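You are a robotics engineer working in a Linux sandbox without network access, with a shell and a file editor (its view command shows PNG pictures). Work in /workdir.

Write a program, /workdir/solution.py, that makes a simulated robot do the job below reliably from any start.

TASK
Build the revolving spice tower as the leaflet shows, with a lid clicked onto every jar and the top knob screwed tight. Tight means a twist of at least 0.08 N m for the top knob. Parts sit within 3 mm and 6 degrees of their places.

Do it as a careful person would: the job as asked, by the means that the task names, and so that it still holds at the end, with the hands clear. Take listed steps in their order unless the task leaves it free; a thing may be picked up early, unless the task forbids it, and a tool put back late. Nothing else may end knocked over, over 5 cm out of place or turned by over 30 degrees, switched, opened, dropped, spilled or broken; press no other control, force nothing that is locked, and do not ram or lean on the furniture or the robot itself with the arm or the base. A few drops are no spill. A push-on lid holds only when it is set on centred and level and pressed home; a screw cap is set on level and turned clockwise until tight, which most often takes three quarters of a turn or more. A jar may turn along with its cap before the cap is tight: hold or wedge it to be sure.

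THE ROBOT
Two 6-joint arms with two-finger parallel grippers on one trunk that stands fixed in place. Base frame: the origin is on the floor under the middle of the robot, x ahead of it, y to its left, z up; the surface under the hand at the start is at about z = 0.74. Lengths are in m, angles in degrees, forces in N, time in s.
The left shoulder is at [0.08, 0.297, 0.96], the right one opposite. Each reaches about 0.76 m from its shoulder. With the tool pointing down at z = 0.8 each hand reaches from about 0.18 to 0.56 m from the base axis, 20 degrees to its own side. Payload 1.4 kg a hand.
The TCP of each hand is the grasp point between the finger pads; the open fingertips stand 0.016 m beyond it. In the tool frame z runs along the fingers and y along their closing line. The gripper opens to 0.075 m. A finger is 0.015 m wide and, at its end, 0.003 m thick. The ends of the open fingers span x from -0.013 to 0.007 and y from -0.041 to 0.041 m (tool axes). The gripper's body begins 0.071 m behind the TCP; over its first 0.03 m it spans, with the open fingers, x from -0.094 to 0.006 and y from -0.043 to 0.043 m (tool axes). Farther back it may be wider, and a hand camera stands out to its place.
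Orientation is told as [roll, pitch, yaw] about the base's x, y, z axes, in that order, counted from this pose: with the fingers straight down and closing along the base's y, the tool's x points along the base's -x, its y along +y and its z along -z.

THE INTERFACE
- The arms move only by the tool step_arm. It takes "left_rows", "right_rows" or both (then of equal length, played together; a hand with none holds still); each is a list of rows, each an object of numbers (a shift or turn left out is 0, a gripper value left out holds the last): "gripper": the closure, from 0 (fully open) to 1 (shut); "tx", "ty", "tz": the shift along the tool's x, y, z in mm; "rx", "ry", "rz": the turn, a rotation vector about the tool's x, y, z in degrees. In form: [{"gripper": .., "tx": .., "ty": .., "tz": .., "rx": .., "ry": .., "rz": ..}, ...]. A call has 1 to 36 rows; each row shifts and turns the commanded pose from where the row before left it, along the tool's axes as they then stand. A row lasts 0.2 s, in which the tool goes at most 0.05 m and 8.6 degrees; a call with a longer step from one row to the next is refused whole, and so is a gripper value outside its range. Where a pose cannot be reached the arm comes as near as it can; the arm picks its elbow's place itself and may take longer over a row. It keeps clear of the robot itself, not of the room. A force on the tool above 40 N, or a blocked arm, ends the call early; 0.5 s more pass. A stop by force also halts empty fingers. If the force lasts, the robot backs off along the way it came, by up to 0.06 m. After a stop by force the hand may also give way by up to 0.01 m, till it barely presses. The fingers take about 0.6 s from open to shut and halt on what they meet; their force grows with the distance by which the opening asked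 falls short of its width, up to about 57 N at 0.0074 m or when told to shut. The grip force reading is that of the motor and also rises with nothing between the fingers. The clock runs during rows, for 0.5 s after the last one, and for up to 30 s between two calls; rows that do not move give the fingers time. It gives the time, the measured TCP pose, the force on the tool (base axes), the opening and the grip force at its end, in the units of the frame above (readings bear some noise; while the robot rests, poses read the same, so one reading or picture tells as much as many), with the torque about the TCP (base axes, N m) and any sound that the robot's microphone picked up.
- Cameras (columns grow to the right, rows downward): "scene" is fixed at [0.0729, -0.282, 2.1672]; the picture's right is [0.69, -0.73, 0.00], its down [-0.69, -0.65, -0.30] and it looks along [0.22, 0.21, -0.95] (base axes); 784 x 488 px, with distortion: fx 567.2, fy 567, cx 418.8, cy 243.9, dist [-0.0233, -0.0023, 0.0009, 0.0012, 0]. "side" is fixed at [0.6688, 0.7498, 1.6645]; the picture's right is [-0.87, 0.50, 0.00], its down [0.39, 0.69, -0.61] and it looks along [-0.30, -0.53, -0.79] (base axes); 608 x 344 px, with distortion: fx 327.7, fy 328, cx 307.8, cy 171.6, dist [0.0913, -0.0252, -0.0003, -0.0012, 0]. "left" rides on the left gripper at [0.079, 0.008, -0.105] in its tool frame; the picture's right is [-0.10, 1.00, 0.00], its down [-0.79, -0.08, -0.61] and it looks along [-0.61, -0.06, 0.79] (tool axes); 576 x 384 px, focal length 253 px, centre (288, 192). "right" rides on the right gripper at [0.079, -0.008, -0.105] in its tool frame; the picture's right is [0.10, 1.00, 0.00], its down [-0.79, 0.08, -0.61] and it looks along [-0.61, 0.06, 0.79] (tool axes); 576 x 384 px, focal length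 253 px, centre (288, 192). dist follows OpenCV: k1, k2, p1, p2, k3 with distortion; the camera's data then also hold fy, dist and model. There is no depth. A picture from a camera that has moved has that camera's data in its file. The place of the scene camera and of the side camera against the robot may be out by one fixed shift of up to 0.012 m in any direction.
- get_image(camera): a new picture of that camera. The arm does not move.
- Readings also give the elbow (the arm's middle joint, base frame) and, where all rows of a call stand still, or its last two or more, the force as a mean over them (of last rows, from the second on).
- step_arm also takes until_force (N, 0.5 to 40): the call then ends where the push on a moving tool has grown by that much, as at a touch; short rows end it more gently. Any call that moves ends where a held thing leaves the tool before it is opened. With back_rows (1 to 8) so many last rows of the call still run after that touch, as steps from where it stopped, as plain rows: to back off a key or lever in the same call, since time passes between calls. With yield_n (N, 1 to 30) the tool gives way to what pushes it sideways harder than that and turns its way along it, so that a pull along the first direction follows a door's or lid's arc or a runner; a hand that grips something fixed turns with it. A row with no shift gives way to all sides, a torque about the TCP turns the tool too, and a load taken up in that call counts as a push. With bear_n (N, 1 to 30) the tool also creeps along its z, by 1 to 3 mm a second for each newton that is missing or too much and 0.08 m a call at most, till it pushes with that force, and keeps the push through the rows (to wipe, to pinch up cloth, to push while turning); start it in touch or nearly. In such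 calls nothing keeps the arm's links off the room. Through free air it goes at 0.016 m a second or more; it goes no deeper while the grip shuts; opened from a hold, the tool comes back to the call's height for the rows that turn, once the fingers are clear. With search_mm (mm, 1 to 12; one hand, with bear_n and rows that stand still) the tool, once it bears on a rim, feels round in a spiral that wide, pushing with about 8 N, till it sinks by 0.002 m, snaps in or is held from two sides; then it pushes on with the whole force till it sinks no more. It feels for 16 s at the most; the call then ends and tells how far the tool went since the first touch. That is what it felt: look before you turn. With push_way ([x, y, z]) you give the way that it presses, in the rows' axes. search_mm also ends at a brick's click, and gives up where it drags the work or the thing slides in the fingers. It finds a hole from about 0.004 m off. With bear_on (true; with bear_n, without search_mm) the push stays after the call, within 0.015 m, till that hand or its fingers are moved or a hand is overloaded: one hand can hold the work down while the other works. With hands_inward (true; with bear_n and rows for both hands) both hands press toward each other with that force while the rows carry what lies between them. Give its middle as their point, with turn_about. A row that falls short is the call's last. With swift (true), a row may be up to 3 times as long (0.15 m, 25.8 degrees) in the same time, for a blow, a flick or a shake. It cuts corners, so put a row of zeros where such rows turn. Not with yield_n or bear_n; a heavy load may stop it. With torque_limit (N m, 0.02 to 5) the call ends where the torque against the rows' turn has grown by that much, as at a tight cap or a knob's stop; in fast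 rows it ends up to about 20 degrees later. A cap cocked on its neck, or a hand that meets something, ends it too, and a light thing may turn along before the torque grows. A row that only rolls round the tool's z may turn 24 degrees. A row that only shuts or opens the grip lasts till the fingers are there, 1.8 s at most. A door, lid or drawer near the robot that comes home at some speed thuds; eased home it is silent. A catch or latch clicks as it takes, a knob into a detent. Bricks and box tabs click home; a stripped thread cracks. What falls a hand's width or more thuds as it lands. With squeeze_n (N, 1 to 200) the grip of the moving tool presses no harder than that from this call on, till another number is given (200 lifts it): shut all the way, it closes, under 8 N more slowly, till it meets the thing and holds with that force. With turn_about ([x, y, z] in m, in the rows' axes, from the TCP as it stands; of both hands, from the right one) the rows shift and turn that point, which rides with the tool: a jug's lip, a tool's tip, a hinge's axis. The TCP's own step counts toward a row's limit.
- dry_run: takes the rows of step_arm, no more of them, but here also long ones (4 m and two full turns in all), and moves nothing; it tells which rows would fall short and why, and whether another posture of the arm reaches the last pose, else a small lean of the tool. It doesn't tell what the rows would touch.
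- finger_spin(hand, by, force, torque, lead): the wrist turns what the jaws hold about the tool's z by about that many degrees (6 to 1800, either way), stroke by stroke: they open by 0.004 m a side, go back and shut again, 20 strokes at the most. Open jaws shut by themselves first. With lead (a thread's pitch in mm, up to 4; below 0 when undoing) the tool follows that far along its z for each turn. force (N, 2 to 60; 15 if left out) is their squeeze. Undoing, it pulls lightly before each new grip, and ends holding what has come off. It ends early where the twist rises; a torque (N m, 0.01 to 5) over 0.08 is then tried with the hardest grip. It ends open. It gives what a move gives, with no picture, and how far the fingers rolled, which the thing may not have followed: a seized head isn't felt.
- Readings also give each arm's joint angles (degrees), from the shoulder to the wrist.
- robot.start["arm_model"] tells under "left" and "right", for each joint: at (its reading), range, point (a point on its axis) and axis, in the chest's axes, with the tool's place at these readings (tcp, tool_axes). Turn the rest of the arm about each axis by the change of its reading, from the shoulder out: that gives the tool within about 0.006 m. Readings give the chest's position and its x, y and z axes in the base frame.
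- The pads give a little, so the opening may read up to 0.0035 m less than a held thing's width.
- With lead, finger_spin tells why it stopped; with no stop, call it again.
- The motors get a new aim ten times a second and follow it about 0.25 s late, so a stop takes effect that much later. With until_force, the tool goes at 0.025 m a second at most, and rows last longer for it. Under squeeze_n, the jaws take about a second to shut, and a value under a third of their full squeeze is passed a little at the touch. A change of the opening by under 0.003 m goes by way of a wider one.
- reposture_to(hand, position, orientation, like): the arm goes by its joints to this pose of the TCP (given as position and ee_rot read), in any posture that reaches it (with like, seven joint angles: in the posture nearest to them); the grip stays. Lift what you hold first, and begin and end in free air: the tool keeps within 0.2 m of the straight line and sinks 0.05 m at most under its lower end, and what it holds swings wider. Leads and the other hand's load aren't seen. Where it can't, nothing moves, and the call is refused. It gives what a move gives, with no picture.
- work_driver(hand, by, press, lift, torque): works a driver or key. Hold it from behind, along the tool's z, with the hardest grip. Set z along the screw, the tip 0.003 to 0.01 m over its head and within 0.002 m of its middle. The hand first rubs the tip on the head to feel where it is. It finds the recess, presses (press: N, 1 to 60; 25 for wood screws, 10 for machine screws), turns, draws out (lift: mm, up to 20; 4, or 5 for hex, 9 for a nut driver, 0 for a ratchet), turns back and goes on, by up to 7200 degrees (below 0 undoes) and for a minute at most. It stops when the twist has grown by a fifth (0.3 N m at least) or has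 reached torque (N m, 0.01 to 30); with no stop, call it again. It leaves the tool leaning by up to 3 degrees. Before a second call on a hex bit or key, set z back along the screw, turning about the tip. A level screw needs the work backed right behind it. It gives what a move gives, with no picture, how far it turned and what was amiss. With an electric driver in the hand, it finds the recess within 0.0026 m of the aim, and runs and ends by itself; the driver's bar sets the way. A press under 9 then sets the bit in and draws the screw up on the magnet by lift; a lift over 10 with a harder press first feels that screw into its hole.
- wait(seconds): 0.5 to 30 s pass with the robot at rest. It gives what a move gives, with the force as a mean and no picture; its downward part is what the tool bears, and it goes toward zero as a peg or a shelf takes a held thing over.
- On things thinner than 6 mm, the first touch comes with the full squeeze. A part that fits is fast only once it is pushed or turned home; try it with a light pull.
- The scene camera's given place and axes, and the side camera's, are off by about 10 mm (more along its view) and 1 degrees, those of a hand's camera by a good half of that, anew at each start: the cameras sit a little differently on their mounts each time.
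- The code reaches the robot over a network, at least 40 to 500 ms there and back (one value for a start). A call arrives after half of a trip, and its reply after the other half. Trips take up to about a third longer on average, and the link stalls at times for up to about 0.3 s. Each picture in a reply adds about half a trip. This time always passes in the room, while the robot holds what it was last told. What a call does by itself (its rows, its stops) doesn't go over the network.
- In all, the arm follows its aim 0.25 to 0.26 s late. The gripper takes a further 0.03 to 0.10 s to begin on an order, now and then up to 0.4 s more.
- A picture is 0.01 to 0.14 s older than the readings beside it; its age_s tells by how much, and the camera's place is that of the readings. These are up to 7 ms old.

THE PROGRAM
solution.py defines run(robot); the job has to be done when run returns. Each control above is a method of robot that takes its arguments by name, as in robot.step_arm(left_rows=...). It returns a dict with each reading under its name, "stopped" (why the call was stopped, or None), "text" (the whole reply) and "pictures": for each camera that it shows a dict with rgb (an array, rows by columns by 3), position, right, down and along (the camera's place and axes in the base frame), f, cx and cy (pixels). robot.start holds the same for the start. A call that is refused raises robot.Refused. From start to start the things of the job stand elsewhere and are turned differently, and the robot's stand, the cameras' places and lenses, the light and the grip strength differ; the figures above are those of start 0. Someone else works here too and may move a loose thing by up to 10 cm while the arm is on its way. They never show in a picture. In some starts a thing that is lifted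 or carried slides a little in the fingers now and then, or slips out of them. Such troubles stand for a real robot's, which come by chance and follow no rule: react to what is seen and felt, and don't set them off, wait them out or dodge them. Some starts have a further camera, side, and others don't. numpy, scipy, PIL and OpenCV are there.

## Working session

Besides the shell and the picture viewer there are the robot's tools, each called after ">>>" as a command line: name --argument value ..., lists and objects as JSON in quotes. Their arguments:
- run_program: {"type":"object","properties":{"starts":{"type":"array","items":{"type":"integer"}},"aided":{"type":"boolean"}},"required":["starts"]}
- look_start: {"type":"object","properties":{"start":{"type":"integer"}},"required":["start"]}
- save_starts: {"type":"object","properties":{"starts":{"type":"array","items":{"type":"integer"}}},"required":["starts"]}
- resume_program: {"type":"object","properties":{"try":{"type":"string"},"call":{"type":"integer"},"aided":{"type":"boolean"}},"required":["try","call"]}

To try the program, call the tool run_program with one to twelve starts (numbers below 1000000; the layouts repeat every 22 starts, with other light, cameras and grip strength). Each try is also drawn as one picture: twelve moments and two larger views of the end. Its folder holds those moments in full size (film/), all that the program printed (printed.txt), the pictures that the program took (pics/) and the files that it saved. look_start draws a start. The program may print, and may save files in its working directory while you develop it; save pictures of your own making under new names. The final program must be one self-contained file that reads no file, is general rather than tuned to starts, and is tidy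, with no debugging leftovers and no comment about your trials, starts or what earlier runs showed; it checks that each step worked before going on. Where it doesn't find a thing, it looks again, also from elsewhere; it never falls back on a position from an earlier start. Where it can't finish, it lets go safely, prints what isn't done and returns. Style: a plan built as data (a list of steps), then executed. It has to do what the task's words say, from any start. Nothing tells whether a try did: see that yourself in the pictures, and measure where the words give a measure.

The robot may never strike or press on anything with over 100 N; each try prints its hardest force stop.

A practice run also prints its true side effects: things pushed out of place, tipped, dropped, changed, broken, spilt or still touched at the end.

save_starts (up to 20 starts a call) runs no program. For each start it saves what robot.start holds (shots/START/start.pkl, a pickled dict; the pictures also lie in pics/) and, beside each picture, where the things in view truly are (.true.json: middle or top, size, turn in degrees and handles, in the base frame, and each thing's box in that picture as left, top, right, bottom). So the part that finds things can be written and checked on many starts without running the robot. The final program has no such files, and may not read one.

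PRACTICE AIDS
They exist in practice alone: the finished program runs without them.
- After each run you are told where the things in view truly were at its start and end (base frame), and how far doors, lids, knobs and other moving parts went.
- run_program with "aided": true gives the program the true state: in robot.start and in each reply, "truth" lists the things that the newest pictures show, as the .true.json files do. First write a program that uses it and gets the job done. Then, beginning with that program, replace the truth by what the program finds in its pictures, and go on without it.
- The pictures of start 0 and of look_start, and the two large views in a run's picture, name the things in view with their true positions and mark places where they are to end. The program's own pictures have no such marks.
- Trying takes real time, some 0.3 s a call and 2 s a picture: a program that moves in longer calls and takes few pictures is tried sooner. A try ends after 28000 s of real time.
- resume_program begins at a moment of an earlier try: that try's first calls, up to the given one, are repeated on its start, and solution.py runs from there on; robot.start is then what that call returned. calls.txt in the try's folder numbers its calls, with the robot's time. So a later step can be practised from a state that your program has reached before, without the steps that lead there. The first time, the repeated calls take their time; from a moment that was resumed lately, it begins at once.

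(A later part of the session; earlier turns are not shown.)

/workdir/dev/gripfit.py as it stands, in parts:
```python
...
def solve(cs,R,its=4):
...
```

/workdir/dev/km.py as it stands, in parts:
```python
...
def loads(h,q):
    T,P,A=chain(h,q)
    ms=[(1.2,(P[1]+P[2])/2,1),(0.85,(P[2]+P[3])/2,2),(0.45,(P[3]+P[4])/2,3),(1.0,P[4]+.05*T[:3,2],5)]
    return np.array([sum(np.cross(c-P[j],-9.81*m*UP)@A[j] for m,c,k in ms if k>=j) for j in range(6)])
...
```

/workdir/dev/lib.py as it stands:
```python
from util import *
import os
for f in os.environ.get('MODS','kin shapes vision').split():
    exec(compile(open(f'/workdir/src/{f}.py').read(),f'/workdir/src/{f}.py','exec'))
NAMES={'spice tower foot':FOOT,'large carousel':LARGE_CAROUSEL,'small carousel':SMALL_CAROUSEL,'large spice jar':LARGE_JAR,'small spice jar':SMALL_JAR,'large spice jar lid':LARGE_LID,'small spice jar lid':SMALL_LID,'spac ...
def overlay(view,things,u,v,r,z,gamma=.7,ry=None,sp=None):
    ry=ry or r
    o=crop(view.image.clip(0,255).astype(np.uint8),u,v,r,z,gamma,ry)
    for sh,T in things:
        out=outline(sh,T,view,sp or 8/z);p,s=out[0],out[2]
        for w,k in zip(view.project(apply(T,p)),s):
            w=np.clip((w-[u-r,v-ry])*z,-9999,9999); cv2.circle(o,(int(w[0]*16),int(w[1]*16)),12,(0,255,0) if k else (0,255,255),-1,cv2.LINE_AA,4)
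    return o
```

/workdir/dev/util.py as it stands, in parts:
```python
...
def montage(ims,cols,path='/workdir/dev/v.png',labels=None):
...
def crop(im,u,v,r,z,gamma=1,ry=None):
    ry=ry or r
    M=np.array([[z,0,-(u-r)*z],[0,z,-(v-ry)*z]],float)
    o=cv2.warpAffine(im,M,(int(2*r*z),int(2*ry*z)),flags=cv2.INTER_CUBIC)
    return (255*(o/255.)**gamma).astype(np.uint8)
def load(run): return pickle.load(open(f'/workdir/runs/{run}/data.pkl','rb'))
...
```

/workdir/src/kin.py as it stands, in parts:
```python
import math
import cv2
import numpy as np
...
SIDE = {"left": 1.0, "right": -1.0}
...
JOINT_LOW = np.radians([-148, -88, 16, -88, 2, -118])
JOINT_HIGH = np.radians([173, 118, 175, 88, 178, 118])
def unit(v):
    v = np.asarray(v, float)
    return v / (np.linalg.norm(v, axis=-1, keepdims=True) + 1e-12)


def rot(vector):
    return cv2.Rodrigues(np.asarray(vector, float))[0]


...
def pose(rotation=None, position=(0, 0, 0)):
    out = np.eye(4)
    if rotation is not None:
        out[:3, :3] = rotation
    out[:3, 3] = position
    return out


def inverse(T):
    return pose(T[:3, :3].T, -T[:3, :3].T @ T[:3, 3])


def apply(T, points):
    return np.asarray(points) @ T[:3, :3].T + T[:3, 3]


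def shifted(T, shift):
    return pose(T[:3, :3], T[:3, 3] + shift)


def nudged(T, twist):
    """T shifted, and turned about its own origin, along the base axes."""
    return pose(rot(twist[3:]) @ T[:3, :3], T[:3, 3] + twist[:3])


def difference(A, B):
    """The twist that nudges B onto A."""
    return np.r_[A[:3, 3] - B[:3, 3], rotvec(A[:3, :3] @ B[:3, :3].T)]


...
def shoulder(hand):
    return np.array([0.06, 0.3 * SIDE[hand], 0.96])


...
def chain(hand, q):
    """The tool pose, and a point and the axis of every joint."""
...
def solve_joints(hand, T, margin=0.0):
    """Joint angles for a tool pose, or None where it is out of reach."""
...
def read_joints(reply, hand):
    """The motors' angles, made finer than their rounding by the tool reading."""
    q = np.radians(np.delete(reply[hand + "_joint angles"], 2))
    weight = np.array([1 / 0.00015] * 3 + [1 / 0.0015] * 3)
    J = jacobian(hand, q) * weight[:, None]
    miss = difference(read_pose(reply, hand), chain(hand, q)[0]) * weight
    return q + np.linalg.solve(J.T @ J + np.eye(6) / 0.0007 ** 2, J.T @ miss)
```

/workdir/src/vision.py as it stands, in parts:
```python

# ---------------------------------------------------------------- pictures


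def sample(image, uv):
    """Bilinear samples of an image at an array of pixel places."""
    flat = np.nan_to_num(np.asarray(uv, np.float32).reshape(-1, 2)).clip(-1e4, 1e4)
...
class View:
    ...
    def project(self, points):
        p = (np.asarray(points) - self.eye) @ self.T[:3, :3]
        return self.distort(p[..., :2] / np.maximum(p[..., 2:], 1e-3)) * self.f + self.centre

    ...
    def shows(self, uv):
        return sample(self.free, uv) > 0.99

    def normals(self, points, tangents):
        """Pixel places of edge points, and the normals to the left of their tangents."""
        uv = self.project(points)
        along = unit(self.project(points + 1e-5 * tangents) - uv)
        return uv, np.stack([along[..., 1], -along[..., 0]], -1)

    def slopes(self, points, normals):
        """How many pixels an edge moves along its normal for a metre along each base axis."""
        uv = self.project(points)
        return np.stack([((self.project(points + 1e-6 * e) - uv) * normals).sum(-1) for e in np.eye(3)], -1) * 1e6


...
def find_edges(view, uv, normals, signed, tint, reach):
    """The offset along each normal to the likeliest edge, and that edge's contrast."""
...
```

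View /workdir/dev/v.png

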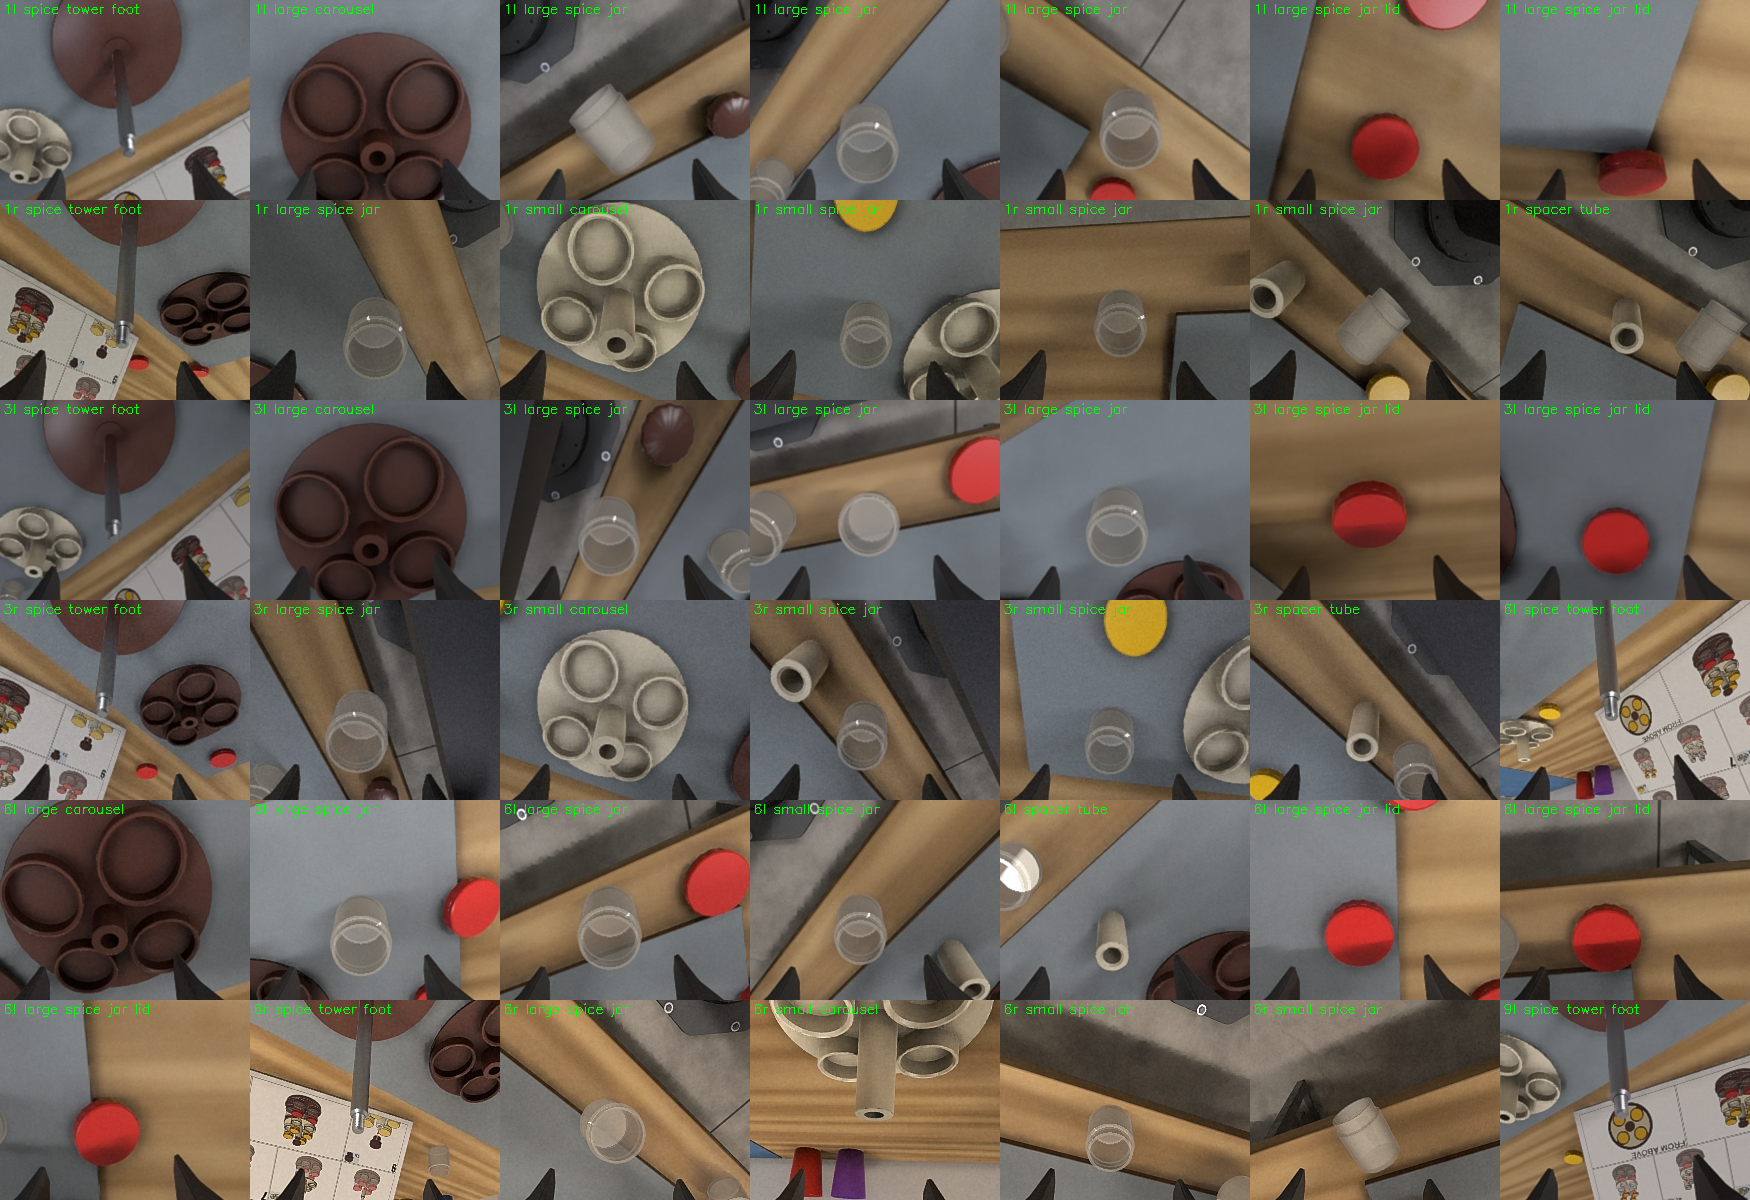

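```bash
cd /workdir/dev && cat > km2.py <<'E'
from km import *
KP=np.array([80,80,80,10,10,10.])
def model2(h,q,x,dq,G,mode,t0):
    tau=G+KP*dq*0  # gravity
    mot=KP*dq
    if mode==0: d=x[12:18]*G+x[24:30]*np.tanh(dq/.003)
    if mode==1: d=x[12:18]*(G+mot)+x[24:30]*np.tanh((G+mot)/t0)
    if mode==2: d=x[12:18]*G+x[24:30]*np.tanh(np.r_[mot[0],G[1:]]/t0)
    T=chain(h,q+x[:6]+d)[0]
    S=pose(None,shoulder(h))
    return S@pose(rot(x[9:12]),x[6:9])@inverse(S)@T@pose(rot(x[21:24]),x[18:21])
D=pickle.load(open('poses.pkl','rb'))
np.set_printoptions(precision=2)
sig=np.array([.05]*6+[.02]*3+[.02,.02,0]+[0,.003,.003,.01,.02,0.0]+[.002]*3+[.005]*3+[.005]*6);ii=np.nonzero(sig)[0]
for mode,t0 in ((0,0),(1,.1),(1,.5),(2,.05),(2,.2)):
    print(mode,t0);A=[];X=[]
    for s in (9,1,6,3):
      for h in SIDE:
        DD=[d for d in D if d['s']==s and d['h']==h and d['q']<.5]
        for d in DD:
            d['qq']=read_joints(d['read'],h);d['dq']=d['qq']-solve_joints(h,d['cmd'][h],-1);d['G']=loads(h,d['qq'])
            d['W']=np.linalg.cholesky(np.linalg.inv(d['cov']*4+np.diag([.0003]*3+[.001]*3)**2)).T
        def errs(x): return np.array([difference(d['T'],model2(h,d['qq'],x,d['dq'],d['G'],mode,t0)@d['X']) for d in DD])
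        def full(y): x=np.zeros(30);x[ii]=y*sig[ii];return x
        W=np.array([d['W'] for d in DD])
        r=least_squares(lambda y:np.r_[(W@errs(full(y))[...,None]).ravel(),y],np.zeros(len(ii)),loss='soft_l1',max_nfev=15)
        x=full(r.x);A.append(r.cost);X.append(np.r_[np.degrees(x[13:17]),np.degrees(x[24:30]),x[18:21]*1e3,np.degrees(x[21:24])]);E=errs(x)
    print(np.array(A),np.sum(A),np.median(abs(E),0)*1.48e3);print(np.mean(X,0));print(np.std(X,0))
E
time python3 km2.py
```

```text
0 0
[ 34.64  26.82  42.85  15.47  29.72  51.71  35.55 113.21] 349.9661941318571 [0.71 0.86 0.72 2.7  2.02 2.59]
[ 0.03  0.02  0.33  1.16  0.16  0.03  0.01  0.01  0.06  0.06  0.72  0.03 -1.88 -0.02 -0.04  0.01]
[0.01 0.04 0.09 0.51 0.06 0.03 0.04 0.02 0.05 0.04 0.54 0.57 1.   0.07 0.07 0.01]
1 0.1
[ 34.92  25.29  39.27  14.25  30.41  48.07  34.91 112.04] 339.1520800590073 [0.87 0.82 1.09 2.16 2.28 2.8 ]
[ 0.04  0.01  0.13  0.9   0.14  0.02 -0.    0.1   0.03  0.1   0.63  0.03 -1.43 -0.03 -0.07  0.01]
[0.01 0.01 0.11 0.53 0.05 0.04 0.   0.05 0.09 0.06 0.57 0.46 0.9  0.07 0.06 0.01]
1 0.5
[ 32.83  29.3   36.44  16.07  30.64  49.08  36.31 107.98] 338.65523213469714 [0.73 0.74 0.77 2.56 2.05 1.75]
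[ 0.03  0.01  0.1   0.85  0.21  0.04 -0.    0.15  0.07  0.32  0.62 -0.03 -1.48 -0.02 -0.06  0.01]
[0.01 0.01 0.15 0.18 0.06 0.05 0.   0.11 0.04 0.16 0.47 0.41 0.88 0.07 0.06 0.01]
2 0.05
[ 35.56  29.94  40.43  16.26  28.35  53.73  35.35 118.58] 358.18994982003005 [0.95 1.03 0.75 2.82 1.85 3.16]
[ 0.03  0.    0.22  0.53  0.08  0.    0.    0.13  0.18  0.    0.52  0.11 -1.63 -0.03 -0.16  0.01]
[0.01 0.07 0.13 0.52 0.04 0.   0.   0.03 0.16 0.   0.71 0.54 1.1  0.08 0.15 0.01]
2 0.2
[ 35.64  29.62  43.92  15.75  30.9   53.01  37.08 116.58] 362.50641755089754 [0.93 1.08 0.93 2.1  1.89 3.21]
[ 0.03 -0.01  0.11  0.43  0.15  0.01  0.    0.2   0.3   0.    0.74  0.07 -1.52 -0.02 -0.1   0.01]
[0.01 0.08 0.14 0.23 0.07 0.   0.   0.08 0.13 0.   0.55 0.55 1.03 0.08 0.09 0.01]
real	0m25.531s
user	0m25.622s
sys	0m0.035s
```

```bash
cd /workdir && cat > src/calibration.py <<'E'

# ---------------------------------------------------------------- where a hand truly is

STIFFNESS = np.array([80.0, 80, 80, 10, 10, 10])
LINK_MASS = np.array([1.2, 0.85, 0.45, 1.0]) * np.array(
    [[1, 1, 1, 1], [1, 1, 1, 1], [0, 1, 1, 1], [0, 0, 1, 1], [0, 0, 0, 1], [0, 0, 0, 1]])
FULL_GAP = 0.075

# Edges of the open left gripper that its camera sees: both ends, in mm along the tool's axes.
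FINGER_EDGES = MM * np.array([
    (5.7, -39.6, 15.9, 5.5, -38.5, 15.9), (5.6, -44.5, -7.9, 5.7, -40.6, 13.6),
    (5.6, -62.4, -52.0, 5.8, -47.2, -16.3), (5.6, -62.8, -59.2, 5.5, -62.9, -55.1),
    (-41.0, -62.1, -61.3, 3.2, -62.2, -61.3), (-8.9, -37.3, 12.4, -43.4, -39.4, -24.8),
    (2.5, -38.0, 17.1, -4.7, -37.6, 16.0), (5.5, 38.5, 16.0, 5.8, 39.6, 15.9),
    (5.6, 40.7, 13.4, 5.6, 44.4, -6.9), (5.7, 46.5, -14.6, 5.6, 59.8, -46.0),
    (4.2, 62.0, -50.9, 3.8, 62.3, -65.4), (-0.6, 63.0, -68.1, -38.5, 63.1, -68.0),
    (-42.8, 39.3, -24.5, -8.4, 37.3, 12.7), (-3.6, 37.6, 16.3, 2.7, 37.9, 17.0),
    (6.2, 7.5, -63.1, 6.2, 20.7, -63.1), (1.7, 2.2, -68.0, 1.9, 2.0, -64.1),
    (-1.5, -20.4, -69.5, -1.4, -4.1, -69.6)]).reshape(-1, 2, 3)
FINGER_CORNERS = MM * np.array([(6, 0, 17), (6, 4, 17), (-8, 0, 14), (-8, 4, 14), (6, 26, -52),
                                (6, 26, -70), (6, 0, -70), (-90, 0, -70), (-90, 26, -70)])
PALM_CORNERS = MM * np.array([(7, 63, -62), (7, -63, -62), (7, 63, -130), (7, -63, -130)])


def gravity(hand, q):
    """The torque of the arm's own weight on each joint."""
    tool, points, axes = chain(hand, q)
    centres = np.vstack([(points[1:4] + points[2:5]) / 2, points[4] + tool[:3, :3] @ (0.015, 0, 0.05)])
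    levers = LINK_MASS @ centres - LINK_MASS.sum(1)[:, None] * points
    return 9.81 * (levers[:, 0] * axes[:, 1] - levers[:, 1] * axes[:, 0])


class Calibration:
    """How an arm differs from its readings: joint zeros, sag, play, the shoulder's seat, the tool's length."""

    USUAL = np.r_[np.radians([0, 0, 0, 0, 0, 0, 0, .04, .03, .2, .8, .5, .17, .03, .02, .1, .07, .15]),
                  0, 0, 0, 0, 0, 0, .0006, 0, -.0015]
    SPREAD = np.r_[np.radians([1, 1, 1, 2.5, 1.5, 2, .01, .04, .04, .2, .4, .5, .08, .04, .04, .08, .08, .12]),
                   .008, .008, .008, .01, .012, .0001, .0005, .0005, .001]

    def __init__(self, hand, mount):
        self.hand, self.mount = hand, mount
        self.values = self.USUAL.copy()

    def seat(self, values):
        turn = rot(values[21:24])
        return pose(turn, values[18:21] + shoulder(self.hand) - turn @ shoulder(self.hand))

    def bend(self, q, drive, values):
        torque = gravity(self.hand, q) - drive
        return values[:6] + values[6:12] * torque + values[12:18] * np.tanh(torque / 0.3)

    def tool(self, q, drive=0.0, values=None):
        """The true tool pose at the motor angles q, where the motors pull with drive beyond the arm's weight."""
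        values = self.values if values is None else values
        bent = q + self.bend(q, drive, values)
        return self.seat(values) @ chain(self.hand, bent)[0] @ pose(None, values[24:])

    def joints(self, T, margin=0.0):
        """The motor angles that put the true tool at T, or None."""
        bent = solve_joints(self.hand, inverse(self.seat(self.values)) @ T @ pose(None, -self.values[24:]), -0.1)
        if bent is None:
            return None
        q = bent - self.bend(bent - self.values[:6], 0.0, self.values)
        inside = (np.minimum(q, bent) > JOINT_LOW + margin) & (np.maximum(q, bent) < JOINT_HIGH - margin)
        return q if inside.all() else None

    def fit_mount(self, views):
        """Places the camera on the hand by the outline of the open fingers."""
        view = copy.copy(views[0])
        view.image = 100 * np.log(np.mean([v.image for v in views], 0) + 15)
        view.T = self.mount
        ends = FINGER_EDGES * (1, SIDE[self.hand], 1)
        counts = np.clip(np.linalg.norm(view.project(ends[:, 1]) - view.project(ends[:, 0]), axis=1) / 5, 2, 10)
        points = np.vstack([np.linspace(a, b, int(n)) for (a, b), n in zip(ends, counts)])
        tangents = np.repeat(unit(ends[:, 1] - ends[:, 0]) * SIDE[self.hand], counts.astype(int), 0)
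        normals = view.normals(points, tangents)[1]
        grey, shift = view.image @ GREY, np.zeros(3)
        for step, count, width in ((0.002, 10, 5), (0.0007, 4, 2.5)):
            shifts = shift + grid(*[np.arange(-count, count + 1) * step] * 3)
            uv = view.project(points - shifts[:, None])
            rise = sample(grey, uv + width * normals) - sample(grey, uv - width * normals)
            shift = shifts[rise.clip(-30, 40).mean(1).argmax()]
        view.T = shifted(self.mount, shift)
        view.image = np.mean([v.image for v in views], 0)
        prior = 1 / np.array([0.006] * 3 + [0.008] * 3) ** 2
        for reach in (7, 7, 5, 5, 4, 3, 3, 3):
            uv, normals = view.normals(points, tangents)
            offset, contrast = find_edges(view, uv, normals, np.full(len(uv), RIM), -GREY, reach)
            weight = view.shows(uv) * (contrast > 8) / (1 + (4 * offset / reach) ** 2) / 0.3 ** 2
            slope = view.slopes(points, normals)
            J = -np.c_[slope, np.cross(points - view.eye, slope)]
            view.T = nudged(view.T, np.linalg.solve(J.T * weight @ J + np.diag(prior),
                                                    J.T * weight @ offset - prior * difference(view.T, self.mount)))
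        self.mount = view.T

    def cover_hand(self, view, gap):
        tool = view.T @ inverse(self.mount)
        for side in (-1, 1):
            view.cover(apply(tool, (FINGER_CORNERS + (0, gap / 2, 0)) * (1, side, 1)))
        view.cover(apply(tool, PALM_CORNERS))
E
python3 - <<'E'
import re
p='/workdir/src/kin.py';s=open(p).read()
s=s.replace("import math\nimport cv2","import copy\nimport math\n\nimport cv2")
s=s.replace('''def rot(vector):''','''def grid(*axes):
    """All combinations of the values on the axes, one to a row."""
    return np.stack(np.meshgrid(*axes, indexing="ij"), -1).reshape(-1, len(axes))


def rot(vector):''')
open(p,'w').write(s)
p='/workdir/src/vision.py';s=open(p).read()
s=s.replace('''    def normals(self''','''    def cover(self, corners):
        """Marks what lies behind the hull of these points as not shown."""
        hull = cv2.convexHull(self.project(corners).clip(-1e4, 1e4).round().astype(np.int32))
        cv2.fillConvexPoly(self.free, hull, 0)
        cv2.polylines(self.free, [hull], True, 0, 5)

    def normals(self''')
s=s.replace('''# ---------------------------------------------------------------- pictures

''','''# ---------------------------------------------------------------- pictures

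CREASE, RIM, GLINT = range(3)

''')
open(p,'w').write(s)
E
cd dev && cat > t1.py <<'E'
from ba0 import *
ims=[]
for s,tag,n in ((1,'large spice jar',1),(6,'large spice jar',0),(3,'small spice jar',1),(3,'large spice jar',0)):
    d=load(f'004_start{s}');x=[x for x in d['shots'] if x['tag']==tag][n]
    ims.append(crop(x['pic']['rgb'],284,138,50,4.4))
d=load('004_start3');x=[x for x in d['shots'] if x['tag']=='large spice jar'][0];ims.append(crop(x['pic']['rgb'],338,36,36,6.1,.7))
d=load('004_start1');x=[x for x in d['shots'] if x['tag']=='spice tower foot'][1];ims.append(crop(x['pic']['rgb'],293,130,30,7.3,.7))
x=[x for x in d['shots'] if x['tag']=='spice tower foot'][0];ims.append(crop(x['pic']['rgb'],288,60,50,4.4,.7))
x=[x for x in d['shots'] if x['tag']=='large spice jar'][0];ims.append(crop(x['pic']['rgb'],282,128,50,4.4))
montage(ims,4)
E
python3 t1.py
```

```text
(no output)
```

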